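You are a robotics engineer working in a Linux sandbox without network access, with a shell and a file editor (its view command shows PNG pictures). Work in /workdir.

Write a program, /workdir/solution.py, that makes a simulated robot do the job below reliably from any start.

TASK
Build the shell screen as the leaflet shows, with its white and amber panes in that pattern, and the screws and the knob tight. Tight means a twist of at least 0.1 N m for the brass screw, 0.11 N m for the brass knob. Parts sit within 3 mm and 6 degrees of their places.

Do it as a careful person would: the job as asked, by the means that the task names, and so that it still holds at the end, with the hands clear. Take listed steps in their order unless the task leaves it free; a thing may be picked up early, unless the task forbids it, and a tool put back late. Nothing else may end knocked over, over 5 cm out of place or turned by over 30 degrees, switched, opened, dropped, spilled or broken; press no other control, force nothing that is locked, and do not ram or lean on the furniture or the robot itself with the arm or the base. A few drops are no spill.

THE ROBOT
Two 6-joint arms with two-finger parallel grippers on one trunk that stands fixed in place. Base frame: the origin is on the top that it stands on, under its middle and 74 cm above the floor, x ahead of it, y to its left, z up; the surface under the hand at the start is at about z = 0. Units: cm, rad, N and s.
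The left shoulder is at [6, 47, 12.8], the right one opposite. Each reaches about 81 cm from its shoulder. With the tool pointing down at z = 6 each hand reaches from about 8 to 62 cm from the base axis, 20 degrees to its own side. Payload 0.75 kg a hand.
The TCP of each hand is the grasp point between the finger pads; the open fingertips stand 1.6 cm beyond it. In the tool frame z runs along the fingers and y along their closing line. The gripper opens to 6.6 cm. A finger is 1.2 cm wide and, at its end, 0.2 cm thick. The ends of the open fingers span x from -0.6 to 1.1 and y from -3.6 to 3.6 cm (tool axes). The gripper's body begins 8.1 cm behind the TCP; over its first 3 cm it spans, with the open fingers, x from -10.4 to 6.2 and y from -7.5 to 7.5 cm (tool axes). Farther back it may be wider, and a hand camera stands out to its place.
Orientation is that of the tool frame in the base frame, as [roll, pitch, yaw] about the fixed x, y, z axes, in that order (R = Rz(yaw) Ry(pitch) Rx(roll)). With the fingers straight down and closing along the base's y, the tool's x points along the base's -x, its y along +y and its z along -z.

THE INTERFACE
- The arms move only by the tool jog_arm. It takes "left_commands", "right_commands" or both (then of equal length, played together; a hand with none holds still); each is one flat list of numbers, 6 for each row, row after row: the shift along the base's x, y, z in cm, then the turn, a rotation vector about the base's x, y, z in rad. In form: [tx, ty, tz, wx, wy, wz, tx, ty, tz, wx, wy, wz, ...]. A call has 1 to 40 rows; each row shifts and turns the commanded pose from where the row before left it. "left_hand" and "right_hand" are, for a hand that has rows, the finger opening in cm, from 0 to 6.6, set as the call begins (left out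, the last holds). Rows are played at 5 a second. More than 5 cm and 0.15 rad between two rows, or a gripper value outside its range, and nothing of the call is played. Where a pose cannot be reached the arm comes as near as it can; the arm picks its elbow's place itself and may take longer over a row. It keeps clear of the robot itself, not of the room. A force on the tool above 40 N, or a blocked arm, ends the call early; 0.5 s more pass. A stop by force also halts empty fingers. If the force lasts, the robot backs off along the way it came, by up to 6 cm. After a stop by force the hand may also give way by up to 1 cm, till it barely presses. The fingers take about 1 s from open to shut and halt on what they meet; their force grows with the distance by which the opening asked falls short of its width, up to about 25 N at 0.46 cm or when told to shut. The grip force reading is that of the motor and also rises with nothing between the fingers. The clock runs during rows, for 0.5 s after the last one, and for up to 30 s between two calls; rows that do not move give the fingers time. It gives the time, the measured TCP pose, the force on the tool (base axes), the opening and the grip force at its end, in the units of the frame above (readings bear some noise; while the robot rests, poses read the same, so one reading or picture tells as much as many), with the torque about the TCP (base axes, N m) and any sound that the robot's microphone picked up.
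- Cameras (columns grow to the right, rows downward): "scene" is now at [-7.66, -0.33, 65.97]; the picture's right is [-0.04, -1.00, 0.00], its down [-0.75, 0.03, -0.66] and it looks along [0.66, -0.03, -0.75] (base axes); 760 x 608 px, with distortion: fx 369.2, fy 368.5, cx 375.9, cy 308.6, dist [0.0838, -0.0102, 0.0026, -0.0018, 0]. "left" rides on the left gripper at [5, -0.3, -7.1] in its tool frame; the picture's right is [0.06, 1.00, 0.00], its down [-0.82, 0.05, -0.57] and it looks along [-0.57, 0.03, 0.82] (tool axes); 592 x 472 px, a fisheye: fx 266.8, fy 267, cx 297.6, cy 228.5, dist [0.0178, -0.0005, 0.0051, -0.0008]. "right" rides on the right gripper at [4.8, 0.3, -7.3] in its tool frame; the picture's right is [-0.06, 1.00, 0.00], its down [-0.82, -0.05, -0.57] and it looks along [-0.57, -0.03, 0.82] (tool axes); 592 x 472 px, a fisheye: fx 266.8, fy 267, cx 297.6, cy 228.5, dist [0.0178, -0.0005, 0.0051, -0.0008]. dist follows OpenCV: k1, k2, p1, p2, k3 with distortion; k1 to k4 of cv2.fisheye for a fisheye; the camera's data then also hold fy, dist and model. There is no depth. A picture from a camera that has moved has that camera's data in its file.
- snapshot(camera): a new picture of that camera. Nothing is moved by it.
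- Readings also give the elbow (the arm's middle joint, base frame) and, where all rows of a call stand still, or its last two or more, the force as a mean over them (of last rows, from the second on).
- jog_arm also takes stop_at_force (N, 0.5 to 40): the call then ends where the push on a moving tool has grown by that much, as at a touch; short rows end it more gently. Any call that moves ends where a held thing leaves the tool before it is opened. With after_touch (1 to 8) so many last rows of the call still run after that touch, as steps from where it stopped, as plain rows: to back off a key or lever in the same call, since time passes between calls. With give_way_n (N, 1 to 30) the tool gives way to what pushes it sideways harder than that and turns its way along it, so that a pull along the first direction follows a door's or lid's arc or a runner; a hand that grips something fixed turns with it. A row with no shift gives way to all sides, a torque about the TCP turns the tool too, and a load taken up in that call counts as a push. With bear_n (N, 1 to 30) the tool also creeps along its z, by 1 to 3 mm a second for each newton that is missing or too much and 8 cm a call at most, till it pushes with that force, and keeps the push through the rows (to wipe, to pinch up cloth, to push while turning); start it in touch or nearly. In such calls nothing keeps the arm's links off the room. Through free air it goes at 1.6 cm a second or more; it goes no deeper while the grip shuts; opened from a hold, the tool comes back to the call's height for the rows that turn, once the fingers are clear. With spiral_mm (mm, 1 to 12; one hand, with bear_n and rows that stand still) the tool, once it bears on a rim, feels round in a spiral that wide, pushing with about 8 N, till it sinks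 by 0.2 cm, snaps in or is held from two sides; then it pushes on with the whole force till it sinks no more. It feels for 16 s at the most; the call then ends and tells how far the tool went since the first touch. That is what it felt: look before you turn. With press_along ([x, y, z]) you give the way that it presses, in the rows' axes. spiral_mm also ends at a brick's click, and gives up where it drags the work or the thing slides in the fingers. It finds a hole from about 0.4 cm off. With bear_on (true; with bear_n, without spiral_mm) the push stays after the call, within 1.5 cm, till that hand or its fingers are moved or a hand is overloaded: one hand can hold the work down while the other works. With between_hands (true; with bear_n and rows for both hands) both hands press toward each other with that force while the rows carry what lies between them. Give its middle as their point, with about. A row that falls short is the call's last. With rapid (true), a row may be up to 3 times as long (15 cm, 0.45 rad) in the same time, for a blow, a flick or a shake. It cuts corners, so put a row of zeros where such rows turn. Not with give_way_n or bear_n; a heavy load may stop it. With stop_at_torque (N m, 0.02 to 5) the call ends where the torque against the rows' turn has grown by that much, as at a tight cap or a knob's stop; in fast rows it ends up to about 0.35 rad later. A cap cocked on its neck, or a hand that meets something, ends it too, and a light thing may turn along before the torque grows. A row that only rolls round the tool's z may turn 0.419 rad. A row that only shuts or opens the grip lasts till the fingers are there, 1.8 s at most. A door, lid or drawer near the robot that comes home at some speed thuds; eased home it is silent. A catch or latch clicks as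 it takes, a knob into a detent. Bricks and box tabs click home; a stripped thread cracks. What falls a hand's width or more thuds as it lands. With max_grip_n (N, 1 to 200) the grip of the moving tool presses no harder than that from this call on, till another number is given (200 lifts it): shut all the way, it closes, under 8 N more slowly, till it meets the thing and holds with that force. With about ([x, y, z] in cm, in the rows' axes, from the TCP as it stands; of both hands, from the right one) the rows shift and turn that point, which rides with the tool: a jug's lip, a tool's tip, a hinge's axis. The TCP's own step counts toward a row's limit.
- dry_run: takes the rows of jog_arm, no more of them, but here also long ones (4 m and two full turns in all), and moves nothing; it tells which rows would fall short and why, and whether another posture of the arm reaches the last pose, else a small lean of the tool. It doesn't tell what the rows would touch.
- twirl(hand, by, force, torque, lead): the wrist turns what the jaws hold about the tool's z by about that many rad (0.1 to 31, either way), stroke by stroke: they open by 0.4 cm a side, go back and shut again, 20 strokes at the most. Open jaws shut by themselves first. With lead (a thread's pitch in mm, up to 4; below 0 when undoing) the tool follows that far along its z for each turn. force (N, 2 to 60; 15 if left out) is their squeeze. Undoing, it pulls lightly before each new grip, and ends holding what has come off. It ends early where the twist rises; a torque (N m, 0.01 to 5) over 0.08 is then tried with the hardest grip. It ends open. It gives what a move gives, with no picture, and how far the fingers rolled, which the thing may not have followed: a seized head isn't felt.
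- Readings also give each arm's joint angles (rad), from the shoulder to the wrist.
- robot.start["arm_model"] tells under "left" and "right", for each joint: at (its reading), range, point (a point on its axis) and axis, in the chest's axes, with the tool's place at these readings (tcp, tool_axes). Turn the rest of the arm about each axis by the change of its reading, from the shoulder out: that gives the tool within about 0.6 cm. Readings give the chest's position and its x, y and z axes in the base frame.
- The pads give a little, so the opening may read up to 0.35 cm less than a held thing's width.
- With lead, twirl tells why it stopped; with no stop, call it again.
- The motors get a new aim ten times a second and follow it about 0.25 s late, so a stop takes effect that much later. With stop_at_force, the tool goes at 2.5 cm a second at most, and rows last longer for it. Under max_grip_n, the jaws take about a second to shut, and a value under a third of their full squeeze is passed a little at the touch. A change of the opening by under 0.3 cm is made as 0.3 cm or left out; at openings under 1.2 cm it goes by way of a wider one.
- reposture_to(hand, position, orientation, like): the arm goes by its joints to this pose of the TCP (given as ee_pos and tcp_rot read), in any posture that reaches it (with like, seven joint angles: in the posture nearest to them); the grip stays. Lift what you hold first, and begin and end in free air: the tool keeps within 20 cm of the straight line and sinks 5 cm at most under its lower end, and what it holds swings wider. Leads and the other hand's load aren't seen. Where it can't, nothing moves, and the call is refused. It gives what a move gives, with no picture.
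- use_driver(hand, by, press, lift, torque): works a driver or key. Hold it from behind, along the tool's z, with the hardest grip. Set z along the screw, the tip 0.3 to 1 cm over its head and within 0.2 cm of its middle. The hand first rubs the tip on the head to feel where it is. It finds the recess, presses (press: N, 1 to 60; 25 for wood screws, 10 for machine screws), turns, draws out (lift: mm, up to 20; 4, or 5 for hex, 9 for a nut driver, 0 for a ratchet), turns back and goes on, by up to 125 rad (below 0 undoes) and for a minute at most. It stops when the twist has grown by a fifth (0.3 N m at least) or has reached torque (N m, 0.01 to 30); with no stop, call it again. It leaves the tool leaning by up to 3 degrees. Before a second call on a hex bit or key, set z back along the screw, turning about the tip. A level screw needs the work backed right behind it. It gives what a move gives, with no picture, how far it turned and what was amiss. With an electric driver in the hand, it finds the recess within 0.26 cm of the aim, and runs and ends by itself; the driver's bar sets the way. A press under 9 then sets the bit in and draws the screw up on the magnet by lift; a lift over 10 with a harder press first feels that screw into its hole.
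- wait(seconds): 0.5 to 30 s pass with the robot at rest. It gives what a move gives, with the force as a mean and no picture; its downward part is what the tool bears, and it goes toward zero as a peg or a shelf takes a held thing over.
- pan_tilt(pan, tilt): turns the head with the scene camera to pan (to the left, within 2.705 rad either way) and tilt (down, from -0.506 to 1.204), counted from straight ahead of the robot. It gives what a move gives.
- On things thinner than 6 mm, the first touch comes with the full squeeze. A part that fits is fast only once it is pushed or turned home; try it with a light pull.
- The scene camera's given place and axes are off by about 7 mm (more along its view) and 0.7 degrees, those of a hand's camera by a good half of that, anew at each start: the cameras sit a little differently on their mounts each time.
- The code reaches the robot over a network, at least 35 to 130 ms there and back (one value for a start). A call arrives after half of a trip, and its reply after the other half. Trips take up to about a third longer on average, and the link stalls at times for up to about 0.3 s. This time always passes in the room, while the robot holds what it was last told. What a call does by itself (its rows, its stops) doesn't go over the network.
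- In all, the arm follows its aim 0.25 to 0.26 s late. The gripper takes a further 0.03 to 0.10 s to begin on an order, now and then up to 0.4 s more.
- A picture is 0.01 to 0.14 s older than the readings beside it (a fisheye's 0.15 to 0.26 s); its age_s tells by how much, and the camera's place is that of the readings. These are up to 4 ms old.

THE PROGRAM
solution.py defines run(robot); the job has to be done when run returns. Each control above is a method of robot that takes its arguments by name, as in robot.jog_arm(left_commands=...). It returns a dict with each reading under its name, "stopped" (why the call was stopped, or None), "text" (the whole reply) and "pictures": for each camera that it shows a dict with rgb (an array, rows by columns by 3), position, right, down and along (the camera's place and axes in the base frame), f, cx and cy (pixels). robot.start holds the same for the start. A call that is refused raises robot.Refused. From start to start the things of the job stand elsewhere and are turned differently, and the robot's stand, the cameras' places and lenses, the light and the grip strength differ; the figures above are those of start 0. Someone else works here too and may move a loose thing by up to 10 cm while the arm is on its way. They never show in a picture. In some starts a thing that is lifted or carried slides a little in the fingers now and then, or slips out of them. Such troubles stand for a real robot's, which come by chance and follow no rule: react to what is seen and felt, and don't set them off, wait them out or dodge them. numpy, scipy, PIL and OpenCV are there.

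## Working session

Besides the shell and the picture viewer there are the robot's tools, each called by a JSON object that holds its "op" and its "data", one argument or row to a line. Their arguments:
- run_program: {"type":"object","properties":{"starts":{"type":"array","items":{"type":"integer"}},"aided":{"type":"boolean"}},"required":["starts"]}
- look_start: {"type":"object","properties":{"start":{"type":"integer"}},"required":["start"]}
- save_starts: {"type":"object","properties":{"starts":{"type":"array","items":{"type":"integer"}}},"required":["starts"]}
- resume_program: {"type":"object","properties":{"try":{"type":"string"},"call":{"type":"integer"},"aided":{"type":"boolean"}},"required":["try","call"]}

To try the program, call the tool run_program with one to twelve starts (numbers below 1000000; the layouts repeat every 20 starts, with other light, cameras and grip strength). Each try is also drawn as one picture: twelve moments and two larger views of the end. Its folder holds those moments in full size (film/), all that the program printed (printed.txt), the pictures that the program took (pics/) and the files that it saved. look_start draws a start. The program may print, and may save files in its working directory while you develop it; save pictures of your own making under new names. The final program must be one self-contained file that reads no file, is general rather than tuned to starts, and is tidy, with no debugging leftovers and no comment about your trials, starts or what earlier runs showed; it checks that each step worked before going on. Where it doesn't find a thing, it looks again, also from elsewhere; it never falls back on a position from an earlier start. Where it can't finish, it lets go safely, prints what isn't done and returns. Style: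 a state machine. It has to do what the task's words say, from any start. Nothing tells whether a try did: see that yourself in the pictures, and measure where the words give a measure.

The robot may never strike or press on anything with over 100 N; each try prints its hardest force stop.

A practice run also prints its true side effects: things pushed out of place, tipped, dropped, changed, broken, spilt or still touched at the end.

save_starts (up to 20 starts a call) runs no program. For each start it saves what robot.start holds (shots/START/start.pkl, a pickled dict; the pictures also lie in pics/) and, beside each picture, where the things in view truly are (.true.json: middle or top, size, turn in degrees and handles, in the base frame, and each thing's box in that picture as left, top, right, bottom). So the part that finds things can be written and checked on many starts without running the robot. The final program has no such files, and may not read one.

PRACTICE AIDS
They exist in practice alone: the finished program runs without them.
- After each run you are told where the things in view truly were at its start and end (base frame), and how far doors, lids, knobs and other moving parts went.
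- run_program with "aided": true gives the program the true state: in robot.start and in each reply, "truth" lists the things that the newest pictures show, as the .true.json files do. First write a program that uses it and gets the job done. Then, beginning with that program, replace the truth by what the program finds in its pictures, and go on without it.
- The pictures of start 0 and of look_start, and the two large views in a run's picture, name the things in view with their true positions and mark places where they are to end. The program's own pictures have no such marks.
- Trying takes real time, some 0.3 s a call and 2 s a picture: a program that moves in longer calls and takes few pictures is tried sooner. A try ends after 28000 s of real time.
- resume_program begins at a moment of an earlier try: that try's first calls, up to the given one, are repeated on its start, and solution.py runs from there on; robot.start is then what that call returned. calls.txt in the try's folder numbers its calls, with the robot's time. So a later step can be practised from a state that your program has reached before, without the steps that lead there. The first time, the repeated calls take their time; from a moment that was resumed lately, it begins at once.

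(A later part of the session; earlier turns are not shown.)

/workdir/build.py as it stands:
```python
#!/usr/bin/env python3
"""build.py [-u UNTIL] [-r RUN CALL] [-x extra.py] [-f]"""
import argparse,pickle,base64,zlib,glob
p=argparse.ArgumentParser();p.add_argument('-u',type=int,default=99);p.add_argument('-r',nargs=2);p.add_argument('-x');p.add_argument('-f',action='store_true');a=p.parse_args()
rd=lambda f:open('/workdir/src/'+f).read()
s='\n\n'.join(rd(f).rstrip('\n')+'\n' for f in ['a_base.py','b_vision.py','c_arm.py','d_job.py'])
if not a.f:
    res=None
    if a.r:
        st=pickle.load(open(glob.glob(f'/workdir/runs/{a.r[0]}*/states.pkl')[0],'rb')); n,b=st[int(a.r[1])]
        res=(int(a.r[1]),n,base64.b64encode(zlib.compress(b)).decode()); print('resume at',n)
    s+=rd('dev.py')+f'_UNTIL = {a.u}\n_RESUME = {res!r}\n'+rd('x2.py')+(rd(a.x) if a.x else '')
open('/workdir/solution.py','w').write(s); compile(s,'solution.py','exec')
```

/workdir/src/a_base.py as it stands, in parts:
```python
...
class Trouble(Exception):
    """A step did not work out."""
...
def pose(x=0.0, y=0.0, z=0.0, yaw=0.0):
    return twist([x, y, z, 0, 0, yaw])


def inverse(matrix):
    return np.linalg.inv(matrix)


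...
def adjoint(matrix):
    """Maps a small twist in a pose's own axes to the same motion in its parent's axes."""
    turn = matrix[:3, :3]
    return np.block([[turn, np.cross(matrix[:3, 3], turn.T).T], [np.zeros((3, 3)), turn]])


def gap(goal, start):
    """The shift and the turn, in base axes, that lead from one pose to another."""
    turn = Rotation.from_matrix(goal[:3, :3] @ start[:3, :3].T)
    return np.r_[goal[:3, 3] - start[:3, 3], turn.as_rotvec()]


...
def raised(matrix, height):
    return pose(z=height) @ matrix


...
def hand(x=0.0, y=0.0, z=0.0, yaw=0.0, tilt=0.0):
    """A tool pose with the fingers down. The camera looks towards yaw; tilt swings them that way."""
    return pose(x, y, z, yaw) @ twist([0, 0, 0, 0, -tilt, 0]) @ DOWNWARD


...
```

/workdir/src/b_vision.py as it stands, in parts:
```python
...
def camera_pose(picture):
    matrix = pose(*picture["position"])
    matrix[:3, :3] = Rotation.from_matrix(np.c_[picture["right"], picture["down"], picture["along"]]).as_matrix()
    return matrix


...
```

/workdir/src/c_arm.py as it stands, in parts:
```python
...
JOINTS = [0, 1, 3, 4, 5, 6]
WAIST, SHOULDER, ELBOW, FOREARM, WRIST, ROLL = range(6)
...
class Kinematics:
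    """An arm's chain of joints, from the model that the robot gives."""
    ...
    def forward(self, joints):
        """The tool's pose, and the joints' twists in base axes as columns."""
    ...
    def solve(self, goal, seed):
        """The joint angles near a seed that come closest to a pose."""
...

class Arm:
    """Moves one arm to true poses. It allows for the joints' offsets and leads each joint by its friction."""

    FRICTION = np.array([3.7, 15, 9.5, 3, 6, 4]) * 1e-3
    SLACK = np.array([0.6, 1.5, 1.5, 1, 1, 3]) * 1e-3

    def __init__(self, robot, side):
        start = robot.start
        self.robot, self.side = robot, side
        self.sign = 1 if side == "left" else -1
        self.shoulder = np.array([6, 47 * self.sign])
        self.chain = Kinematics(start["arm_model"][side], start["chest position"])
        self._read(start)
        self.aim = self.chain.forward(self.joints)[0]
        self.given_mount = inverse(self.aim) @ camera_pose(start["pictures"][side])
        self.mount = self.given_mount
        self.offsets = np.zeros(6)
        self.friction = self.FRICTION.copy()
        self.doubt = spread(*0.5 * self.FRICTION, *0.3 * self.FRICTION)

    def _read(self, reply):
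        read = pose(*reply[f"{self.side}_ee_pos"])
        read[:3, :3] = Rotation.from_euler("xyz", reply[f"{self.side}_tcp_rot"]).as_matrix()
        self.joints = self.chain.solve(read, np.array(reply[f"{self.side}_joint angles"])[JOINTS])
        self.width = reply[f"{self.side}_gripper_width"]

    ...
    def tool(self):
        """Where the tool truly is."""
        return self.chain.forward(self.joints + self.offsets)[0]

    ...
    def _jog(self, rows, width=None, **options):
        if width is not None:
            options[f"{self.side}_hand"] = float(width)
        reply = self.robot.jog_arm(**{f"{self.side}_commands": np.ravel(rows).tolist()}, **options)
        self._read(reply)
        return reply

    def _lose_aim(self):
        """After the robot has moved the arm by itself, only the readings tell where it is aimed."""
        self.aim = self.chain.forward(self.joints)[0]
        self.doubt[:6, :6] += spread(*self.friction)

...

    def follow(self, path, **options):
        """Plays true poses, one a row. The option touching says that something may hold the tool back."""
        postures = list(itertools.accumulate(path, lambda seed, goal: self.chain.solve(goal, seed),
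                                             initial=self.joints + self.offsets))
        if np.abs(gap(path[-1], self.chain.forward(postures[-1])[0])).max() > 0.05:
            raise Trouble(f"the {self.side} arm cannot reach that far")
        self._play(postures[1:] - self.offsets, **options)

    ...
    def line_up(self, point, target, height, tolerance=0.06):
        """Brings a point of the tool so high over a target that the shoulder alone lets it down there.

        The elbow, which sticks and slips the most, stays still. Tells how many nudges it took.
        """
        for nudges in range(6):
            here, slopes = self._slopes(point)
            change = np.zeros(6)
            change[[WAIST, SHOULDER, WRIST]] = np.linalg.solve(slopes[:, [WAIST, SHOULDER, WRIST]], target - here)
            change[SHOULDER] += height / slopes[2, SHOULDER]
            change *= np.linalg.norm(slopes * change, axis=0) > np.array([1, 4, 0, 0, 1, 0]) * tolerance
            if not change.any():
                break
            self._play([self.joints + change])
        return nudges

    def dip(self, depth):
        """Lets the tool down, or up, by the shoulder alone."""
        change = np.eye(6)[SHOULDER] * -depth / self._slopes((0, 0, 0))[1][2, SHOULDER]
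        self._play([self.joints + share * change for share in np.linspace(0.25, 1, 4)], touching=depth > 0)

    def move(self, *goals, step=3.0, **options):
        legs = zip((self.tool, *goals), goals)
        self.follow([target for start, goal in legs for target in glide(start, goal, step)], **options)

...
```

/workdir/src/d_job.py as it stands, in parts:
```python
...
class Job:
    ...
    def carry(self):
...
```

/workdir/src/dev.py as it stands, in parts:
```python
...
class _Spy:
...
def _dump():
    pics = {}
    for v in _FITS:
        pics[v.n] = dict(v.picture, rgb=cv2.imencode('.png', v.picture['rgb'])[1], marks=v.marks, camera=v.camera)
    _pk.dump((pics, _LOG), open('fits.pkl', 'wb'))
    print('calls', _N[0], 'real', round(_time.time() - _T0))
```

```bash
cd /workdir && python3 - <<'E'
p='src/c_arm.py'; s=open(p).read()
a=s.index('class Arm:'); b=s.index('    def _read(self, reply):')
s=s[:a]+'''class Arm:
    """Moves one arm to true poses. It allows for the joints' offsets, sag and friction."""

    SLACK = np.array([0.6, 1.5, 1.5, 1, 1, 2]) * 1e-3
    LEARNING, LEAD = 0.7, 1.0

    def __init__(self, robot, side):
        start = robot.start
        self.robot, self.side = robot, side
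        self.sign = 1 if side == "left" else -1
        self.shoulder = np.array([6, 47 * self.sign])
        self.chain = Kinematics(start["arm_model"][side], start["chest position"])
        self._read(start)
        self._guess_aim()
        self.offsets = np.zeros(6)
        self.mount = self.given_mount = inverse(self.tool) @ camera_pose(start["pictures"][side])

'''+s[b:]
a=s.index('    def _lose_aim(self):'); b=s.index('    def follow(self, path, **options):')
s=s[:a]+'''    def _sag_and_friction(self, joints):
        """How far each joint hangs from its aim in a posture, and how far it trails when it moves."""
        lever = np.linalg.norm(self.chain.forward(joints)[0][:2, 3] - self.shoulder)
        return np.array([[0, 0.5 * lever, 12, 0, 0, 0], self.LEAD * np.array([2.3, 6.5 + 0.31 * lever, 5.5, 1.8, 4, 2.7])]) * 1e-3

    def _guess_aim(self):
        """At first, and after the robot has moved the arm by itself, only the readings tell where it aims."""
        self.aim = self.chain.forward(self.joints - self._sag_and_friction(self.joints)[0])[0]

    def _play(self, postures, width=None, touching=False):
        """Plays joint readings, one a row. At the end the lead is taken off, or the joints would creep on."""
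        resting, joints, ways, aims = self.chain.solve(self.aim, self.joints), self.joints, np.zeros(6), []
        for posture in postures:
            moving = np.abs(posture - joints) > self.SLACK
            ways = np.where(moving, np.sign(posture - joints), ways)
            joints = np.where(moving, posture, joints)
            sag, friction = self._sag_and_friction(joints)
            resting = np.where(ways == 0, resting, joints - sag)
            aims.append(resting + ways * friction)
        aims += [aims[-1]] * (3 if width is None else max(3, 5 - len(aims))) + [resting]
        aims = [self.aim] + [self.chain.forward(aim)[0] for aim in aims]
        rows = []
        for row in map(gap, aims[1:], aims):
            parts = int(max(np.linalg.norm(row[:3]) / 4.8, np.linalg.norm(row[3:]) / 0.145)) + 1
            rows += [row / parts] * parts
        for first in range(0, len(rows), 40):
            reply = self._jog(rows[first:first + 40], width)
            if reply["stopped"] or "out of reach" in reply["text"]:
                self._guess_aim()
                raise Trouble(f"the {self.side} arm was stopped on its way")
        shortfall = (joints - self.joints) * (ways != 0) * (not touching)
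        self.aim = self.chain.forward(resting - self.LEARNING * shortfall)[0]

'''+s[b:]
open(p,'w').write(s)
E
cat > src/x3.py <<'E'
def run(robot):
    robot = _Spy(robot); np.set_printoptions(precision=2, sign=' ')
    arms = {s: Arm(robot, s) for s in ('left', 'right')}
    arms['right'].move(hand(22, -31, 26, .6))
    a = arms['left']; a.move(hand(20, 12, 24, .2))
    p0 = a._play
    def play(post, **kw):
        q = a.joints; p0(post, **kw)
        if len(post) == 1: print('      want', (post[0] - q)[[0, 1, 4]] * 1e3, 'got', (a.joints - q) * 1e3)
    a._play = play
    for Q in ((.7, 1.), (.4, 1.), (.7, .75)):
        a.LEARNING, a.LEAD = Q; print('RES', Q); rng = np.random.default_rng(0)
        for k in range(10):
            pt = np.array([0, 0, (14.7, 6.4)[k % 2]])
            g = hand(rng.uniform(16, 28), rng.uniform(2, 4), 23, .2); tgt = carry(g, pt) - [0, 0, .5]
            a.move(raised(g, 3) @ pose(0, 5), raised(g, 1), g)
            e0 = carry(a.tool, pt) - tgt
            n = a.line_up(pt, tgt, .5); e1 = carry(a.tool, pt) - tgt
            a.dip(e1[2]); e2 = carry(a.tool, pt) - tgt
            print('RES', n, e0, e1, e2, np.degrees(gap(a.tool, g)[3:]))
    _dump()
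E
./build.py -x x3.py
```

```text
(no output)
```

{"op": "run_program", "data": {
  "starts": [7],
  "aided": true
}}

```text
start 7: the program ran to its end; ended at 263 s after 124 calls; force stops 0; side effects: none; picture: runs/017_start7/film.png
truly, at the start (base frame, cm): screen frame middle [41.2, -2.1, 8.4], turned 105.0 degrees; white pane middle [23.8, 31.6, 3.4], turned -91.0 degrees; amber pane middle [35.8, 31.4, 3.4], turned -91.0 degrees; white pane middle [27.8, 31.5, 3.4], turned -91.0 degrees; amber pane middle [39.8, 31.4, 3.4], turned -91.0 degrees; white pane middle [31.8, 31.5, 3.4], turned -91.0 degrees; amber pane middle [43.8, 31.4, 3.4], turned -91.0 degrees; grooved post middle [27.7, 20.5, 8.3], turned -91.0 degrees; grooved post middle [39.7, 20.4, 8.3], turned -91.0 degrees; cross bar middle [35.2, -30.7, 1.2], turned -83.0 degrees; cross bar middle [30.4, -30.9, 1.2], turned -92.0 degrees; cross bar middle [25.6, -31.2, 1.2], turned -85.0 degrees; top rail middle [32.8, -24.0, 1.9], turned 3.0 degrees; brass screw middle [43.0, -36.5, 1.4], turned -87.0 degrees; brass screw middle [43.2, -40.0, 1.4], turned -87.0 degrees; brass knob middle [42.2, -30.3, 1.8], turned -87.0 degrees
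truly, at the end (base frame, cm): screen frame middle [41.2, -2.1, 8.4], turned 105.0 degrees; white pane middle [23.8, 31.6, 3.4], turned -91.0 degrees; amber pane middle [35.8, 31.4, 3.4], turned -91.0 degrees; white pane middle [27.8, 31.5, 3.4], turned -91.0 degrees; amber pane middle [39.8, 31.4, 3.4], turned -91.0 degrees; white pane middle [31.8, 31.5, 3.4], turned -91.0 degrees; amber pane middle [43.8, 31.4, 3.4], turned -91.0 degrees; grooved post middle [27.7, 20.5, 8.3], turned -91.0 degrees; grooved post middle [39.7, 20.4, 8.3], turned -91.0 degrees; cross bar middle [35.2, -30.7, 1.2], turned -83.0 degrees; cross bar middle [30.4, -30.9, 1.2], turned -92.0 degrees; cross bar middle [25.6, -31.2, 1.2], turned -85.0 degrees; top rail middle [32.8, -24.0, 1.9], turned 3.0 degrees; brass screw middle [43.0, -36.5, 1.4], turned -87.0 degrees; brass screw middle [43.2, -40.0, 1.4], turned -87.0 degrees; brass knob middle [42.2, -30.3, 1.8], turned -87.0 degrees
.06 -0.17 -0.77] [ 1.1   0.52  0.15]
   #96 left -> (22.52,3.87,23.00|0.0,-0.0,11.5) err [0.13 -0.26 -0.23|-0.3 -0.1 0.0] F [2.4, -5.7, 5.5] w 6.61 
      want [ 0.    0.    9.44] got [-0.21  0.34 -0.87  0.62  8.94 -2.12]
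RES 1 [ 0.14 -0.33  0.27] [ 0.03 -0.06  0.28] [-0.07  0.14 -0.45] [ 1.32  0.56 -0.03]
   #99 left -> (25.79,2.01,23.00|0.0,-0.0,11.5) err [0.03 -0.05 -0.04|0.3 0.1 -0.4] F [-2.1, 3.4, -1.9] w 6.61 
RES 0 [ 0.02 -0.01  0.46] [ 0.02 -0.01  0.46] [-0.   -0.05 -0.71] [ 1.58  0.72 -0.37]
   #101 left -> (26.29,2.07,23.00|0.0,-0.0,11.5) err [-0.06 0.10 0.22|-0.2 -0.2 -0.0] F [4.1, -6.9, 6.4] w 6.61 
      want [ 0.    0.   -3.54] got [-0.23  1.29 -3.88 -0.08 -1.53 -1.26]
      want [ 0.    5.47  0.  ] got [ 0.09 14.2   9.93  1.84 -5.07  0.51]
      want [  0.   -14.62   0.  ] got [-0.1  -3.69 -8.5  -0.94  2.75  0.7 ]
      want [ 0.   -5.87  1.94] got [ 0.15 -1.   -1.05 -0.45  4.    1.05]
RES 4 [-0.02  0.06  0.72] [-0.01  0.01  0.29] [-0.04 -0.01  0.15] [ 0.18  0.15  0.03]
   #107 left -> (24.76,2.35,23.00|0.0,-0.0,11.5) err [-0.17 0.15 1.03|-1.1 -0.5 -0.2] F [-5.5, 12.8, -7.2] w 6.61 
      want [-1.87 21.3   3.31] got [-0.97 26.8  -0.53  1.35  2.74  3.37]
      want [-1.62 -5.16  0.  ] got [-4.28 -2.01 -1.46 -0.21 -0.65 -0.32]
      want [ 2.77  0.    0.  ] got [ 0.46  0.18 -0.64  0.    0.46  0.46]
      want [ 2.31  0.    0.  ] got [ 2.84  0.8  -0.99  0.01  0.18  2.84]
      want [ 0.    0.    2.78] got [ 0.14 -1.16  1.58 -0.19  0.56  0.1 ]
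RES 5 [-0.11  0.03  1.53] [-0.03 -0.    0.4 ] [-0.03  0.01 -0.14] [ 0.94  0.43  0.26]
   #114 left -> (26.36,3.08,23.00|0.0,-0.0,11.5) err [-0.06 0.12 0.42|-0.6 -0.4 0.1] F [2.4, -5.3, 6.0] w 6.61 
      want [ 0.   8.7  0. ] got [-0.22 17.23 -0.09  2.23  4.11 -1.74]
      want [ 0.   -8.52 -5.03] got [-0.32 -0.45 -3.7  -0.11 -4.09 -0.33]
      want [ 0.   -5.78  1.83] got [ 1.17 -5.14 -1.07 -1.99  5.75  0.77]
      want [ 0.    0.   -3.07] got [-0.35  0.05 -1.1   0.98 -3.02 -0.16]
RES 4 [ 0.05 -0.04  0.92] [ 0.01 -0.08  0.53] [ 0.    0.01 -0.12] [ 0.59  0.12  0.03]
   #120 left -> (19.60,2.85,23.00|0.0,-0.0,11.5) err [0.00 -0.05 0.68|-0.9 -0.2 -0.1] F [-0.2, -0.2, 1.4] w 6.61 
      want [  0.    14.61   9.77] got [-0.65 23.66 -1.09  0.14 15.82 -0.66]
      want [ 0.   -8.29 -5.6 ] got [  0.8   -1.37   2.38  -1.09 -10.17   0.65]
      want [ 0.   -8.4   2.37] got [-0.48 -4.12  1.06  0.11  2.07  0.54]
RES 3 [ 0.02 -0.14  1.18] [ 0.    0.04  0.27] [-0.01  0.13  0.18] [ 0.85  0.29 -0.08]
calls 124 real 176
```

```bash
cd /workdir; grep RES runs/017*/printed.txt; grep -v RES runs/017*/printed.txt | cut -c1-130 | head -50
```

```text
RES (0.7, 1.0)
RES 3 [-0.11 -0.07  0.97] [ 0.03  0.04  0.31] [-0.01  0.22 -0.04] [ 0.83  0.4   0.38]
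RES 3 [-0.12  0.11  0.71] [-0.01  0.02  0.6 ] [-0.05 -0.03 -0.2 ] [ 0.85  0.29 -0.08]
RES 5 [ 0.05 -0.23  1.16] [-0.   -0.04  0.61] [-0.04  0.19 -0.3 ] [ 1.07  0.39 -0.2 ]
RES 2 [ 0.08  0.04  1.17] [-0.04  0.01  0.45] [ 0.04 -0.16  0.04] [ 0.46  0.21 -0.14]
RES 2 [-0.04 -0.12  0.89] [ 0.03 -0.07  0.6 ] [ 0.02  0.08 -0.3 ] [ 0.91  0.3   0.32]
RES 0 [-0.1   0.07  0.73] [-0.1   0.07  0.73] [-0.02  0.03 -0.23] [ 1.04  0.51  0.15]
RES 2 [ 0.12  0.18  0.45] [ 0.   -0.08  0.62] [-0.02 -0.07 -0.87] [ 1.33  0.56 -0.37]
RES 5 [ 0.12 -0.09  0.59] [ 0.01 -0.03  0.33] [-0.03  0.01 -0.16] [ 1.1   0.51 -0.14]
RES 4 [ 0.22 -0.44  1.02] [ 0.08 -0.06  0.42] [-0.01  0.01  0.23] [ 0.38  0.31  0.15]
RES 2 [-0.15 -0.09  0.92] [-0.03  0.08  0.55] [-0.04  0.07 -0.34] [ 1.55  0.61 -0.08]
RES (0.4, 1.0)
RES 2 [-0.03  0.06  0.79] [-0.01 -0.12  0.61] [-0.05 -0.01  0.  ] [ 0.37  0.37 -0.14]
RES 4 [ 0.03 -0.01  1.01] [-0.01  0.06  0.45] [ 0.07 -0.01 -0.35] [ 1.01  0.38 -0.14]
RES 1 [-0.02  0.07  0.83] [ 0.01 -0.01  0.46] [ 0.06 -0.03 -0.11] [ 0.4   0.2  -0.08]
RES 0 [-0.03 -0.01  0.64] [-0.03 -0.01  0.64] [ 0.02 -0.08 -0.39] [ 0.84  0.35  0.03]
RES 2 [-0.03 -0.13  0.7 ] [ 0.05 -0.09  0.69] [ 0.01  0.14 -0.4 ] [ 1.18  0.41  0.03]
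RES 0 [ 0.    0.04  0.7 ] [ 0.    0.04  0.7 ] [ 0.04  0.02 -0.46] [ 0.99  0.49 -0.03]
RES 1 [ 0.09  0.19  0.47] [ 0.05 -0.03  0.65] [ 0.02  0.05 -0.65] [ 1.17  0.47 -0.14]
RES 2 [-0.   -0.13  0.49] [-0.    0.04  0.57] [ 0.05  0.05 -0.51] [ 1.47  0.71  0.14]
RES 0 [-0.03 -0.03  0.65] [-0.03 -0.03  0.65] [-0.09  0.01 -0.89] [ 1.44  0.58  0.03]
RES 1 [-0.   -0.13  0.46] [ 0.03 -0.01  0.44] [ 0.   -0.   -0.39] [ 1.21  0.54  0.15]
RES (0.7, 0.75)
RES 0 [ 0.09 -0.08  0.68] [ 0.09 -0.08  0.68] [-0.02  0.12 -0.29] [ 1.01  0.38  0.15]
RES 1 [-0.14  0.07  0.54] [ 0.03  0.09  0.54] [ 0.08  0.07 -0.21] [ 1.21  0.54 -0.08]
RES 1 [-0.01 -0.13  0.62] [-0.04 -0.01  0.35] [-0.09  0.04 -0.22] [ 0.93  0.48 -0.26]
RES 2 [-0.22  0.19  0.51] [ 0.01  0.    0.51] [ 0.06 -0.17 -0.77] [ 1.1   0.52  0.15]
RES 1 [ 0.14 -0.33  0.27] [ 0.03 -0.06  0.28] [-0.07  0.14 -0.45] [ 1.32  0.56 -0.03]
RES 0 [ 0.02 -0.01  0.46] [ 0.02 -0.01  0.46] [-0.   -0.05 -0.71] [ 1.58  0.72 -0.37]
RES 4 [-0.02  0.06  0.72] [-0.01  0.01  0.29] [-0.04 -0.01  0.15] [ 0.18  0.15  0.03]
RES 5 [-0.11  0.03  1.53] [-0.03 -0.    0.4 ] [-0.03  0.01 -0.14] [ 0.94  0.43  0.26]
RES 4 [ 0.05 -0.04  0.92] [ 0.01 -0.08  0.53] [ 0.    0.01 -0.12] [ 0.59  0.12  0.03]
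RES 3 [ 0.02 -0.14  1.18] [ 0.    0.04  0.27] [-0.01  0.13  0.18] [ 0.85  0.29 -0.08]
   #1 right -> (22.00,-31.00,26.00|0.0,-0.0,34.4) err [-0.00 0.09 -0.02|-0.1 -0.4 -0.1] F [0.8, 1.6, 3.8] w 6.61 
   #2 left -> (20.00,12.00,24.00|0.0,-0.0,11.5) err [0.19 -0.02 -0.11|-0.1 0.5 -0.1] F [0.3, 1.5, -2.3] w 6.61 
   #3 left -> (23.64,2.54,23.00|0.0,-0.0,11.5) err [-0.18 0.07 0.47|-0.6 -0.3 0.0] F [-0.1, 1.6, 0.9] w 6.61 
      want [-2.69  9.85  0.  ] got [ -2.02  23.97 -14.13  -0.35   9.58   1.94]
      want [ 0.   -5.43  0.  ] got [-0.77 -4.98  3.34  3.4  -5.91  1.87]
      want [-2.06  0.    2.69] got [-2.53 -1.52  4.86 -0.71  0.61 -3.67]
   #8 left -> (16.49,2.03,23.00|0.0,-0.0,11.5) err [-0.11 0.15 0.21|-0.3 0.0 0.1] F [-1.4, 9.2, -5.8] w 6.61 
      want [-1.94  0.   -2.69] got [-3.75 -0.02 -6.31 -1.7  -3.72 -4.01]
      want [ 2.77  8.6   7.  ] got [ 3.28 20.81 -3.7  -0.98 16.07  0.15]
      want [ 0.   -9.82 -5.97] got [ -0.15 -12.16   0.34   0.57  -7.35  -1.07]
   #13 left -> (25.76,3.83,23.00|0.0,-0.0,11.5) err [-0.06 0.01 0.66|-0.9 -0.4 -0.1] F [0.4, -1.1, 0.7] w 6.61 
      want [  0.    13.84   3.87] got [-0.46 22.83  0.52 -1.62  5.23 -1.71]
      want [ 0.   -9.28 -2.18] got [ -0.31 -11.25  -0.52   0.58  -3.7    0.79]
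      want [ 0.    0.    2.03] got [-0.47 -0.9  -6.71  1.75  9.04 -0.13]
      want [ 0.    7.38 -1.8 ] got [-1.   12.95  1.85  2.03 -5.91 -1.65]
      want [ 0.   -6.71  2.5 ] got [  1.44 -10.95   3.07  -2.5    0.93   2.  ]
   #20 left -> (23.28,3.46,23.00|0.0,-0.0,11.5) err [0.03 0.14 0.67|-0.9 -0.4 -0.1] F [0.7, -1.4, 2.3] w 6.61 
      want [  1.82  14.29   4.07] got [  1.82  22.6    2.45   0.85   3.75   1.99]
      want [ 0.   -9.84 -2.47] got [ 0.23 -8.35 -0.65  0.03 -2.36  0.24]
   #24 left -> (22.52,3.87,23.00|0.0,-0.0,11.5) err [-0.09 -0.00 0.39|-0.5 -0.2 0.3] F [2.5, -6.6, 6.2] w 6.61 
      want [-1.69  8.44  0.  ] got [-2.22 17.52  2.73  0.43  2.29 -1.16]
      want [  0.   -10.88  -4.2 ] got [  1.1  -13.18   0.29  -1.22  -4.71  -0.08]
   #28 left -> (25.79,2.01,23.00|0.0,-0.0,11.5) err [-0.10 0.09 0.23|-0.2 -0.0 0.0] F [1.7, -5.3, 4.1] w 6.61 
   #30 left -> (26.29,2.07,23.00|0.0,-0.0,11.5) err [0.12 0.15 -0.05|0.1 0.0 0.1] F [-1.0, 1.0, -1.3] w 6.61 
      want [ 3.64  0.   -4.43] got [ 2.6   2.03 -9.61 -0.81  2.07 -1.6 ]
      want [ 1.58  0.    0.  ] got [ 2.26  0.11  0.16  0.01 -0.27 -1.73]
   #34 left -> (24.76,2.35,23.00|0.0,-0.0,11.5) err [0.11 -0.06 0.09|-0.3 -0.1 -0.1] F [-4.9, 11.8, -7.4] w 6.61 
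      want [ 1.55  0.    6.71] got [ 4.15  0.01 -3.1  -2.87  6.79  3.54]
      want [ 0.    0.    2.59] got [ 0.   -0.11  0.53 -0.   -0.41 -0.  ]
      want [ 0.    0.    2.55] got [  0.07   3.01 -10.79   1.2   12.09   0.33]
      want [-1.78  7.04  0.  ] got [-4.66 24.28 -1.61  2.27  1.26 -4.26]
      want [  1.68 -16.27   0.  ] got [  2.15 -19.62  11.32  -0.89 -12.29   1.04]
   #41 left -> (26.36,3.08,23.00|0.0,-0.0,11.5) err [0.10 -0.17 0.52|-1.1 -0.4 0.1] F [0.3, -1.7, 1.0] w 6.61 
      want [  0.    10.53  11.85] got [ 0.6  23.62 -2.98  0.23 17.61  0.66]
      want [  0.   -11.19  -3.9 ] got [  0.17 -17.42  13.44   1.27 -14.4    0.46]
      want [-1.6  0.   0. ] got [-0.27 -0.45  1.43 -0.   -0.97 -0.28]
      want [-1.33  0.    0.  ] got [-2.41  0.3  -1.52  0.24  0.25 -1.36]
   #47 left -> (19.60,2.85,23.00|0.0,-0.0,11.5) err [-0.16 -0.05 0.42|-0.4 -0.1 -0.1] F [-1.0, 5.2, -3.6] w 6.61 
      want [-3.61  9.07  4.7 ] got [-4.12 15.96  1.8   0.78  4.62 -3.03]
      want [ 0.   -8.02  0.  ] got [ 0.15 -8.8  -0.46 -0.08  0.2   1.16]
   #51 left -> (23.64,2.54,23.00|0.0,-0.0,11.5) err [-0.05 0.15 0.29|-0.4 -0.1 0.1] F [-3.5, 9.0, -6.6] w 6.61 
      want [ 0.    6.1  -3.86] got [-1.32 15.59 -6.59  3.2   1.91 -0.73]
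      want [ 0.   -5.44  0.  ] got [  0.46 -11.74   6.51  -0.83  -7.29   0.31]
   #55 left -> (16.49,2.03,23.00|0.0,-0.0,11.5) err [0.05 0.08 0.51|-0.8 0.1 -0.1] F [0.9, -2.9, 4.2] w 6.61 
      want [  0.    11.03   4.16] got [ 0.89 23.26 -0.48 -3.02  5.31 -0.64]
      want [  1.47 -11.91   0.  ] got [ 3.09 -9.37 -1.59  0.34  1.95  2.17]
      want [-1.82  0.    0.  ] got [-0.21  0.16 -0.59 -0.    0.43 -0.21]
      want [-1.61  0.    0.  ] got [-1.75 -0.43  0.33  0.02 -0.89 -1.74]
   #61 left -> (25.76,3.83,23.00|0.0,-0.0,11.5) err [-0.07 0.18 0.33|-0.5 -0.2 -0.0] F [-0.6, 1.0, -0.8] w 6.61 
      want [ 0.    7.   -4.04] got [-0.46  9.   -1.89  0.83 -1.79 -1.3 ]
```

```bash
cd /workdir && cat > src/x3.py <<'E'
def run(robot):
    robot = _Spy(robot); np.set_printoptions(precision=1, sign=' ')
    a = Arm(robot, 'left'); a.move(hand(22, 6, 24, .2))
    q0 = a.chain.solve(a.aim, a.joints); e = np.eye(6)[SHOULDER]
    def rows(path):
        ps = [a.chain.forward(q0 + x * e)[0] for x in [0] + list(path)]
        return [gap(y, x) for x, y in zip(ps, ps[1:])]
    for step, n in ((.0005, 2), (.001, 2), (.002, 2), (.004, 1), (.008, 1), (.0005, 8), (.001, 8)):
        print('step mm', step * 450, n)
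        for k in range(7):
            up = list(np.arange(1, n + 1) * step * (-1) ** k)
            q, T = a.joints, a.tool
            r = a._jog(rows(up + up[-2::-1] + [0] * 4))
            J = adjoint(pose(*-a.tool[:3, 3])) @ a.chain.forward(a.joints)[1]
            tau = J.T @ np.r_[np.array(r['left_ft_force']) / 100, r['left_torque']]
            print('    q-aim', (a.joints - q0) * 1e3, 'raw', (np.array(r['left_joint angles'])[JOINTS] - q0) * 1e3, 'dx', gap(a.tool, T) * [10, 10, 10, 1e3, 1e3, 1e3], 'tau', tau * 10)
    print(r['text'])
E
./build.py -x x3.py
```

```text
(no output)
```

{"op": "run_program", "data": {
  "starts": [7],
  "aided": true
}}

```text
start 7: the program ran to its end; ended at 129 s after 50 calls; force stops 0; side effects: none; picture: runs/018_start7/film.png
truly, at the start (base frame, cm): screen frame middle [41.2, -2.1, 8.4], turned 105.0 degrees; white pane middle [23.8, 31.6, 3.4], turned -91.0 degrees; amber pane middle [35.8, 31.4, 3.4], turned -91.0 degrees; white pane middle [27.8, 31.5, 3.4], turned -91.0 degrees; amber pane middle [39.8, 31.4, 3.4], turned -91.0 degrees; white pane middle [31.8, 31.5, 3.4], turned -91.0 degrees; amber pane middle [43.8, 31.4, 3.4], turned -91.0 degrees; grooved post middle [27.7, 20.5, 8.3], turned -91.0 degrees; grooved post middle [39.7, 20.4, 8.3], turned -91.0 degrees; cross bar middle [35.2, -30.7, 1.2], turned -83.0 degrees; cross bar middle [30.4, -30.9, 1.2], turned -92.0 degrees; cross bar middle [25.6, -31.2, 1.2], turned -85.0 degrees; top rail middle [32.8, -24.0, 1.9], turned 3.0 degrees; brass screw middle [43.0, -36.5, 1.4], turned -87.0 degrees; brass screw middle [43.2, -40.0, 1.4], turned -87.0 degrees; brass knob middle [42.2, -30.3, 1.8], turned -87.0 degrees
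truly, at the end (base frame, cm): screen frame middle [41.2, -2.1, 8.4], turned 105.0 degrees; white pane middle [23.8, 31.6, 3.4], turned -91.0 degrees; amber pane middle [35.8, 31.4, 3.4], turned -91.0 degrees; white pane middle [27.8, 31.5, 3.4], turned -91.0 degrees; amber pane middle [39.8, 31.4, 3.4], turned -91.0 degrees; white pane middle [31.8, 31.5, 3.4], turned -91.0 degrees; amber pane middle [43.8, 31.4, 3.4], turned -91.0 degrees; grooved post middle [27.7, 20.5, 8.3], turned -91.0 degrees; grooved post middle [39.7, 20.4, 8.3], turned -91.0 degrees; cross bar middle [35.2, -30.7, 1.2], turned -83.0 degrees; cross bar middle [30.4, -30.9, 1.2], turned -92.0 degrees; cross bar middle [25.6, -31.2, 1.2], turned -85.0 degrees; top rail middle [32.8, -24.0, 1.9], turned 3.0 degrees; brass screw middle [43.0, -36.5, 1.4], turned -87.0 degrees; brass screw middle [43.2, -40.0, 1.4], turned -87.0 degrees; brass knob middle [42.2, -30.3, 1.8], turned -87.0 degrees
-4.4 -0.9] raw [-2.7 21.7 12.4  0.8 -2.9 -2.5] dx [-0.   0.1 -0.   0.  -0.   0. ] tau [  3.   -8.9 -12.2   1.1  -3.6   0.2]
    q-aim [-3.1 20.4 13.1  1.1 -3.5 -1.3] raw [-2.7 21.7 12.4  0.8 -2.9 -2.5] dx [ 0.3 -0.2  0.1 -0.  -0.  -0. ] tau [  0.1   6.3  10.2   0.1   3.6   0.3]
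    q-aim [-3.4 20.2 13.4  1.1 -3.6 -1.6] raw [-3.7 21.7 12.4  0.8 -2.9 -2.5] dx [ 0.1  0.1 -0.   0.   0.   0. ] tau [-1.2  0.1 -4.9 -1.2 -2.1  0.4]
    q-aim [-3.  20.9 11.3  1.1 -2.2 -1.2] raw [-2.7 21.7 10.4  0.8 -2.9 -2.5] dx [-0.1 -0.2  0.3  0.  -0.  -0. ] tau [ 4.1 12.5 26.5  2.2 13.5 -0.4]
step mm 0.45 8
    q-aim [-2.1 21.   9.5  1.1 -0.5 -0.3] raw [-2.7 21.7  8.4  0.8  1.1 -2.5] dx [-0.4 -0.1  0.5 -0.   0.   0. ] tau [ 0.6  7.  23.2  0.5 14.2 -0. ]
    q-aim [-3.2 20.9 12.3  1.1 -3.2 -1.5] raw [-3.7 21.7 12.4  0.8 -2.9 -2.5] dx [ 0.5  0.1 -0.8 -0.  -0.  -0. ] tau [-5.6  2.2  1.7 -2.3 -1.1 -0.2]
    q-aim [-2.6 21.8  7.3  1.8  3.  -0.7] raw [-2.7 21.7  8.4  0.8  2.1 -2.5] dx [-0.5  0.2  1.1  1.8  1.4 -0. ] tau [ 0.9 15.  32.1  0.2 16.6 -0.2]
    q-aim [-2.5 20.3  9.2  1.5 -1.5 -0.7] raw [-2.7 21.7  7.4  0.8 -0.9 -2.5] dx [ 0.2 -0.4  0.1 -3.7 -1.8  0. ] tau [ 0.7 -2.  -2.2  0.9 -0.5 -0.1]
    q-aim [-2.8 21.9  7.5  1.8  2.7 -1. ] raw [-2.7 21.7  8.4  0.8  2.1 -2.5] dx [-0.1  0.4 -0.2  3.7  1.8 -0. ] tau [ 3.7 -3.5  1.6  2.5  3.2  0. ]
    q-aim [-3.8 21.8  9.7  2.1 -1.3 -1.9] raw [-3.7 21.7  8.4  0.8 -0.9 -2.5] dx [ 0.5 -0.3 -0.6 -2.  -0.4  0. ] tau [ -3.7  -9.4 -14.1  -1.5  -6.2  -0.4]
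    q-aim [-3.1 21.  12.5  1.8 -1.4 -1.3] raw [-3.7 21.7 10.4  2.8 -0.9 -2.5] dx [-0.4  0.4 -0.5  2.   0.4 -0. ] tau [-4.1  7.2 11.  -1.5  3.8  0.1]
time_s: 129.3
left_ee_pos: [22.0, 5.99, 23.96]
left_tcp_rot: [-3.14, -0.005, -2.941]
left_ft_force: [-0.2, 3.0, -2.8]
left_mean force: [-0.79, 2.45, -1.61]
left_torque: [-0.19, -0.04, 0.01]
left_gripper_width: 6.61
left_grip_force: 0.0
left_joint angles: [1.196, 0.29, 0.0, 1.143, 0.007, 1.707, 1.396]
left_elbow: [11.19, 33.7, 39.78]
right_ee_pos: [32.2, -14.92, 23.26]
right_tcp_rot: [-3.131, -0.011, -3.142]
right_ft_force: [-1.4, 0.0, -0.8]
right_mean force: [-0.31, -0.1, 0.0]
right_torque: [-0.05, 0.0, 0.01]
right_gripper_width: 6.61
right_grip_force: 0.1
right_joint angles: [0.885, 0.201, 0.0, 1.297, 0.002, 1.66, 0.885]
right_elbow: [13.5, -37.9, 41.0]
left joints allow a turn about the tool's z of: [4.363, -1.571]
chest position: [0.02, -0.01, 12.8]
chest axes: [[1.0, 0.0, 0.0], [0.0, 1.0, 0.0], [0.0, 0.0, 1.0]]
head pan, tilt: [-0.038, 0.956]
```

```bash
cd /workdir; head -58 runs/018*/printed.txt
```

```text
   #1 left -> (22.00,6.00,24.00|0.0,-0.0,11.5) err [-0.14 -0.05 -0.08|-0.0 0.3 -0.1] F [0.3, -1.7, 1.3] w 6.61 
step mm 0.225 2
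    q-aim [-0.2 22.6 11.9  1.4 -0.4  1.6] raw [-0.7 21.7 12.4  0.8 -0.9  1.5] dx [ 0.3 -0.1 -0.1  0.  -0.   2. ] tau [  4.   -9.4 -16.3   1.8  -6.3   0.2]
    q-aim [-0.9 21.  13.9  1.8 -2.8  1. ] raw [-0.7 21.7 12.4  0.8 -2.9 -0.5] dx [ 0.2  0.1  0.1 -2.  -0.4  0. ] tau [ 2.9  5.8  3.4  1.8 -0.2  0.4]
    q-aim [-1.3 21.4 12.6  1.8 -1.9 -1.5] raw [-0.7 21.7 12.4  0.8 -2.9 -0.5] dx [ 0.2 -0.   0.2 -0.   0.  -2. ] tau [-0.6 12.1 20.4 -0.2  9.8  0.4]
    q-aim [-0.4 21.2 12.2 -0.2 -1.6  1.2] raw [-0.7 21.7 10.4  0.8 -2.9 -0.5] dx [ 0.   0.   0.2  0.4 -2.   2. ] tau [-0.8  4.4  4.1 -0.1  0.5  0.3]
    q-aim [-0.4 21.2 12.2 -0.2 -1.6  1.2] raw [-0.7 21.7 10.4  0.8 -2.9 -0.5] dx [ 0.  0.  0.  0.  0.  0.] tau [  0.   -6.5 -10.3   0.2  -3.7   0.4]
    q-aim [-0.7 20.9 12.9 -0.2 -2.1  0.9] raw [-0.7 21.7 12.4  0.8 -2.9 -0.5] dx [ 0.1  0.1 -0.1 -0.   0.   0. ] tau [ 1.5 -6.9 -8.7  1.  -2.1  0.5]
    q-aim [-0.7 20.9 13.4 -0.2 -2.5  0.9] raw [-2.7 21.7 12.4  0.8 -2.9 -0.5] dx [ 0.   0.  -0.1 -0.  -0.  -0. ] tau [ -0.8  -5.8 -11.9  -0.5  -6.    0.3]
step mm 0.45 2
    q-aim [-1.2 20.7 13.9 -0.2 -2.9  0.4] raw [-2.7 21.7 12.4  0.8 -2.9 -0.5] dx [ 0.2  0.1 -0.1  0.   0.  -0. ] tau [  1.2  -9.7 -14.    0.4  -5.    0. ]
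    q-aim [-1.7 20.7 14.  -0.2 -2.9 -0.1] raw [-2.7 21.7 12.4  0.8 -2.9 -2.5] dx [ 0.2  0.1 -0.  -0.  -0.  -0. ] tau [ 0.6  4.7  1.1  0.8 -0.8  0.7]
    q-aim [-1.8 20.2 15.7  0.1 -6.1 -0.2] raw [-2.7 21.7 14.4  0.8 -4.9 -2.5] dx [ 0.1 -0.3 -0.3 -2.  -0.4  0. ] tau [ 1.8 -3.5 -6.8  1.1 -3.4  0.2]
    q-aim [-1.8 20.2 15.3  0.1 -5.8 -0.2] raw [-2.7 21.7 14.4  0.8 -4.9 -2.5] dx [-0.   0.   0.1 -0.  -0.   0. ] tau [-1.1  4.3  2.3 -0.8 -1.8  0.1]
    q-aim [-1.6 20.2 15.1  0.1 -5.5 -2. ] raw [-2.7 21.7 12.4  0.8 -4.9 -2.5] dx [-0.1  0.   0.1  0.  -0.  -2. ] tau [-2.9  1.2 -1.4 -1.1 -2.6 -0. ]
    q-aim [-1.6 20.2 14.7  0.1 -5.1 -2. ] raw [-2.7 21.7 12.4  0.8 -4.9 -2.5] dx [ 0.  -0.   0.1 -0.  -0.   0. ] tau [-0.2  5.5  2.  -0.  -2.  -0.2]
    q-aim [-1.7 19.8 15.7  0.1 -5.6 -2.1] raw [-2.7 21.7 14.4  0.8 -4.9 -2.5] dx [-0.   0.1 -0.1 -0.   0.   0. ] tau [ 0.1  1.7 -1.7  0.  -1.9 -0.2]
step mm 0.9 2
    q-aim [-1.7 19.8 15.2  0.1 -5.3 -2.1] raw [-2.7 21.7 14.4  0.8 -4.9 -2.5] dx [-0.   0.   0.1 -0.  -0.   0. ] tau [ 3.3  2.9  9.4  1.2  5.1 -0.1]
    q-aim [-1.6 20.2 14.4 -0.2 -2.8 -0. ] raw [-2.7 21.7 12.4  0.8 -2.9 -2.5] dx [-0.1  0.3  0.1  2.   0.4  2. ] tau [  1.   -3.8 -10.7   0.6  -5.3   0.2]
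    q-aim [-1.8 20.3 14.2 -0.2 -2.7 -0.2] raw [-2.7 21.7 12.4  0.8 -2.9 -2.5] dx [ 0.1 -0.   0.   0.   0.   0. ] tau [  1.8   5.8  10.8   1.5   4.1   0.1]
    q-aim [-2.  20.  15.3  0.3 -6.5 -0.4] raw [-2.7 21.7 14.4  0.8 -4.9 -2.5] dx [ 0.2 -0.5 -0.2 -2.9 -0.6  0. ] tau [-1.3  3.2  4.9 -0.1  0.7 -0.3]
    q-aim [-1.8 20.2 15.3  0.1 -5.8 -0.2] raw [-2.7 21.7 14.4  0.8 -4.9 -2.5] dx [-0.1  0.1 -0.1  1.   0.2 -0. ] tau [ 1.1 -3.  -8.   0.9 -5.7  0.3]
    q-aim [-1.9 19.9 15.1 -0.2 -3.3 -0.3] raw [-2.7 21.7 14.4  0.8 -2.9 -2.5] dx [-0.1  0.5  0.2  2.   0.4 -0. ] tau [-0.5  6.1 12.2 -0.2  6.8 -0.3]
    q-aim [-1.9 20.  14.7 -0.2 -2.9 -0.3] raw [-2.7 21.7 12.4  0.8 -2.9 -2.5] dx [ 0.  -0.   0.1  0.  -0.  -0. ] tau [-2.5  1.6 -2.9 -0.6 -3.4 -0.2]
step mm 1.8 1
    q-aim [-1.8 20.4 13.7 -0.2 -2.4 -0.2] raw [-2.7 21.7 12.4  0.8 -2.9 -2.5] dx [-0.  -0.1  0.1 -0.  -0.   0. ] tau [-1.7  7.2 16.8 -0.7  9.7 -0.5]
    q-aim [-2.2 20.7 13.   0.4  0.4 -0.5] raw [-2.7 21.7 12.4  0.8  1.1 -2.5] dx [-0.1  0.4  0.1  1.9  1.4 -0. ] tau [ 0.5  1.2 -0.9  0.2 -0.3  0.1]
    q-aim [-2.1 21.  12.4  0.4  0.6 -0.5] raw [-2.7 21.7 12.4  0.8 -0.9 -2.5] dx [ 0.  -0.1  0.   0.  -0.   0. ] tau [ 1.5 -4.1 -7.4  0.9 -3.2  0.2]
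    q-aim [-2.5 19.4 15.5  1.1 -5.  -0.8] raw [-2.7 21.7 14.4  0.8 -4.9 -2.5] dx [ 0.2 -0.4 -0.2 -4.1 -0.8  0. ] tau [ -3.1 -11.  -24.1  -1.8 -12.    0.4]
    q-aim [-2.3 19.2 16.1  1.1 -5.4 -0.6] raw [-2.7 21.7 14.4  0.8 -4.9 -2.5] dx [-0.1  0.  -0.1  0.   0.   0. ] tau [-1.4 -0.  -1.2  0.  -2.4  0.3]
    q-aim [-2.6 19.2 15.5  0.6 -1.6 -1. ] raw [-2.7 21.7 12.4  0.8  1.1 -2.5] dx [-0.   0.7  0.2  3.1  0.6 -0. ] tau [-1.3  8.2 15.   0.   7.2  0.2]
    q-aim [-2.8 19.8 14.3  0.6 -1.  -1.1] raw [-2.7 21.7 12.4  0.8  1.1 -2.5] dx [ 0.1 -0.1  0.1 -0.  -0.   0. ] tau [-1.3 11.9 15.1  0.   6.2 -0.1]
step mm 3.6 1
    q-aim [-3.  19.8 14.3  1.6 -0.8 -1.2] raw [-2.7 21.7 12.4  0.8  1.1 -2.5] dx [-0.1 -0.  -0.  -0.2  1.   0. ] tau [-3.3  0.4 -2.3 -1.  -1.9 -0.3]
    q-aim [-2.7 20.5 13.2  0.8 -1.8 -1. ] raw [-2.7 21.7 12.4  0.8 -2.9 -2.5] dx [ 0.2 -0.4 -0.  -1.  -1.2  0. ] tau [ 1.5 -4.8 -9.7 -0.1 -3.3  0.2]
    q-aim [-2.1 20.2 13.   1.1 -3.2 -0.4] raw [-2.7 21.7 12.4  0.8 -2.9 -2.5] dx [-0.2 -0.4  0.2 -2.  -0.4  0. ] tau [-1.6  6.8 15.5  0.3  7.4  0.1]
    q-aim [-2.1 21.2 10.9  0.8 -0.1 -0.4] raw [-2.7 21.7 12.4  0.8 -0.9 -2.5] dx [-0.   0.2  0.2  2.   0.4 -0. ] tau [ 0.1  1.5  8.5  0.8  4.6 -0. ]
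    q-aim [-2.1 21.3 10.1  0.8  0.6 -0.4] raw [-2.7 21.7 10.4  0.8 -0.9 -2.5] dx [ 0.  -0.   0.2  0.  -0.  -0. ] tau [-1.2 14.2 32.2 -0.2 17.1 -0. ]
    q-aim [-2.5 21.2  9.8  1.5 -3.  -0.7] raw [-2.7 21.7 10.4  0.8 -4.9 -2.5] dx [ 0.3 -0.7  0.1 -3.9 -0.8  0. ] tau [-1.2  7.7 17.7 -0.2  8.5 -0.2]
    q-aim [-2.5 20.  10.9  1.1 -1.  -0.8] raw [-2.7 21.7 10.4  0.8 -0.9 -2.5] dx [-0.2  0.7  0.2  2.   0.4 -0. ] tau [-0.  -0.1  3.4  0.7  4.5 -0.1]
step mm 0.225 8
    q-aim [-2.3 20.1 15.2  1.1 -5.3 -0.6] raw [-2.7 21.7 14.4  0.8 -4.9 -2.5] dx [ 0.  -0.2 -1.3  0.   0.   0. ] tau [ 0.5  0.4 -2.1  0.7 -1.9  0.3]
    q-aim [-2.3 20.2 14.1  0.8 -2.3 -0.6] raw [-2.7 21.7 12.4  0.8 -2.9 -2.5] dx [-0.1  0.4  0.3  2.   0.4 -0. ] tau [  1.5  -4.2 -11.4   0.1  -5.3   0.2]
    q-aim [-2.5 19.5 14.7  1.1 -4.2 -0.8] raw [-2.7 21.7 12.4  0.8 -2.9 -2.5] dx [ 0.1 -0.2  0.1 -2.  -0.4  0. ] tau [-0.8  3.   4.8  0.   0.6 -0.4]
    q-aim [-2.6 19.2 15.2  1.1 -4.4 -0.9] raw [-2.7 21.7 12.4  0.8 -2.9 -2.5] dx [-0.   0.1 -0.   0.  -0.   0. ] tau [  3.   -8.9 -12.2   1.1  -3.6   0.2]
    q-aim [-3.1 20.4 13.1  1.1 -3.5 -1.3] raw [-2.7 21.7 12.4  0.8 -2.9 -2.5] dx [ 0.3 -0.2  0.1 -0.  -0.  -0. ] tau [  0.1   6.3  10.2   0.1   3.6   0.3]
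    q-aim [-3.4 20.2 13.4  1.1 -3.6 -1.6] raw [-3.7 21.7 12.4  0.8 -2.9 -2.5] dx [ 0.1  0.1 -0.   0.   0.   0. ] tau [-1.2  0.1 -4.9 -1.2 -2.1  0.4]
    q-aim [-3.  20.9 11.3  1.1 -2.2 -1.2] raw [-2.7 21.7 10.4  0.8 -2.9 -2.5] dx [-0.1 -0.2  0.3  0.  -0.  -0. ] tau [ 4.1 12.5 26.5  2.2 13.5 -0.4]
step mm 0.45 8
    q-aim [-2.1 21.   9.5  1.1 -0.5 -0.3] raw [-2.7 21.7  8.4  0.8  1.1 -2.5] dx [-0.4 -0.1  0.5 -0.   0.   0. ] tau [ 0.6  7.  23.2  0.5 14.2 -0. ]
    q-aim [-3.2 20.9 12.3  1.1 -3.2 -1.5] raw [-3.7 21.7 12.4  0.8 -2.9 -2.5] dx [ 0.5  0.1 -0.8 -0.  -0.  -0. ] tau [-5.6  2.2  1.7 -2.3 -1.1 -0.2]
    q-aim [-2.6 21.8  7.3  1.8  3.  -0.7] raw [-2.7 21.7  8.4  0.8  2.1 -2.5] dx [-0.5  0.2  1.1  1.8  1.4 -0. ] tau [ 0.9 15.  32.1  0.2 16.6 -0.2]
    q-aim [-2.5 20.3  9.2  1.5 -1.5 -0.7] raw [-2.7 21.7  7.4  0.8 -0.9 -2.5] dx [ 0.2 -0.4  0.1 -3.7 -1.8  0. ] tau [ 0.7 -2.  -2.2  0.9 -0.5 -0.1]
    q-aim [-2.8 21.9  7.5  1.8  2.7 -1. ] raw [-2.7 21.7  8.4  0.8  2.1 -2.5] dx [-0.1  0.4 -0.2  3.7  1.8 -0. ] tau [ 3.7 -3.5  1.6  2.5  3.2  0. ]
    q-aim [-3.8 21.8  9.7  2.1 -1.3 -1.9] raw [-3.7 21.7  8.4  0.8 -0.9 -2.5] dx [ 0.5 -0.3 -0.6 -2.  -0.4  0. ] tau [ -3.7  -9.4 -14.1  -1.5  -6.2  -0.4]
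    q-aim [-3.1 21.  12.5  1.8 -1.4 -1.3] raw [-3.7 21.7 10.4  2.8 -0.9 -2.5] dx [-0.4  0.4 -0.5  2.   0.4 -0. ] tau [-4.1  7.2 11.  -1.5  3.8  0.1]
time_s: 129.3
```

```bash
cd /workdir && python3 tmp/fv.py 014 78 79 199 200 205 210 -z 1.1 -c 3 -g 1.3; grep -n "fit" runs/014*/printed.txt | cut -c1-30 | awk '{print $2}' | uniq | tr '\n' ' '
python3 - <<'E'
p='/workdir/src/c_arm.py'; s=open(p).read()
s=s.replace("    LEARNING, LEAD = 0.7, 1.0\n","    LEARNING = 0.4\n")
s=s.replace("self.LEAD * np.array([2.3, 6.5 + 0.31 * lever, 5.5, 1.8, 4, 2.7])]) * 1e-3","[2.2, 5 + 0.29 * lever, 5.2, 1.8, 3.7, 2.6]]) * 1e-3")
s=s.replace("for nudges in range(6):","for nudges in range(8):")
open(p,'w').write(s)
E
```

```text
#53 #55 #65 #69 #70 #77 #78 #80 #81 #83 #87 #90 #92 #98 #102 #103 #108 #109 #117 #118 #127 #128 #136 #137 #142 #143 #148 #149 #151 #155 #158 #160 #169 #172 #173 #181 #182 #190 #191 #199 #200 #202 #203 #205 #210 Traceback (most recent call last):
  File "/workdir/tmp/fv.py", line 8, in <module>
    q=pics[n]; im=cv2.imdecode(q["rgb"],1).copy(); h,w=im.shape[:2]; fish=q['model']=='fisheye'
      ~~~~^^^
KeyError: 79
```

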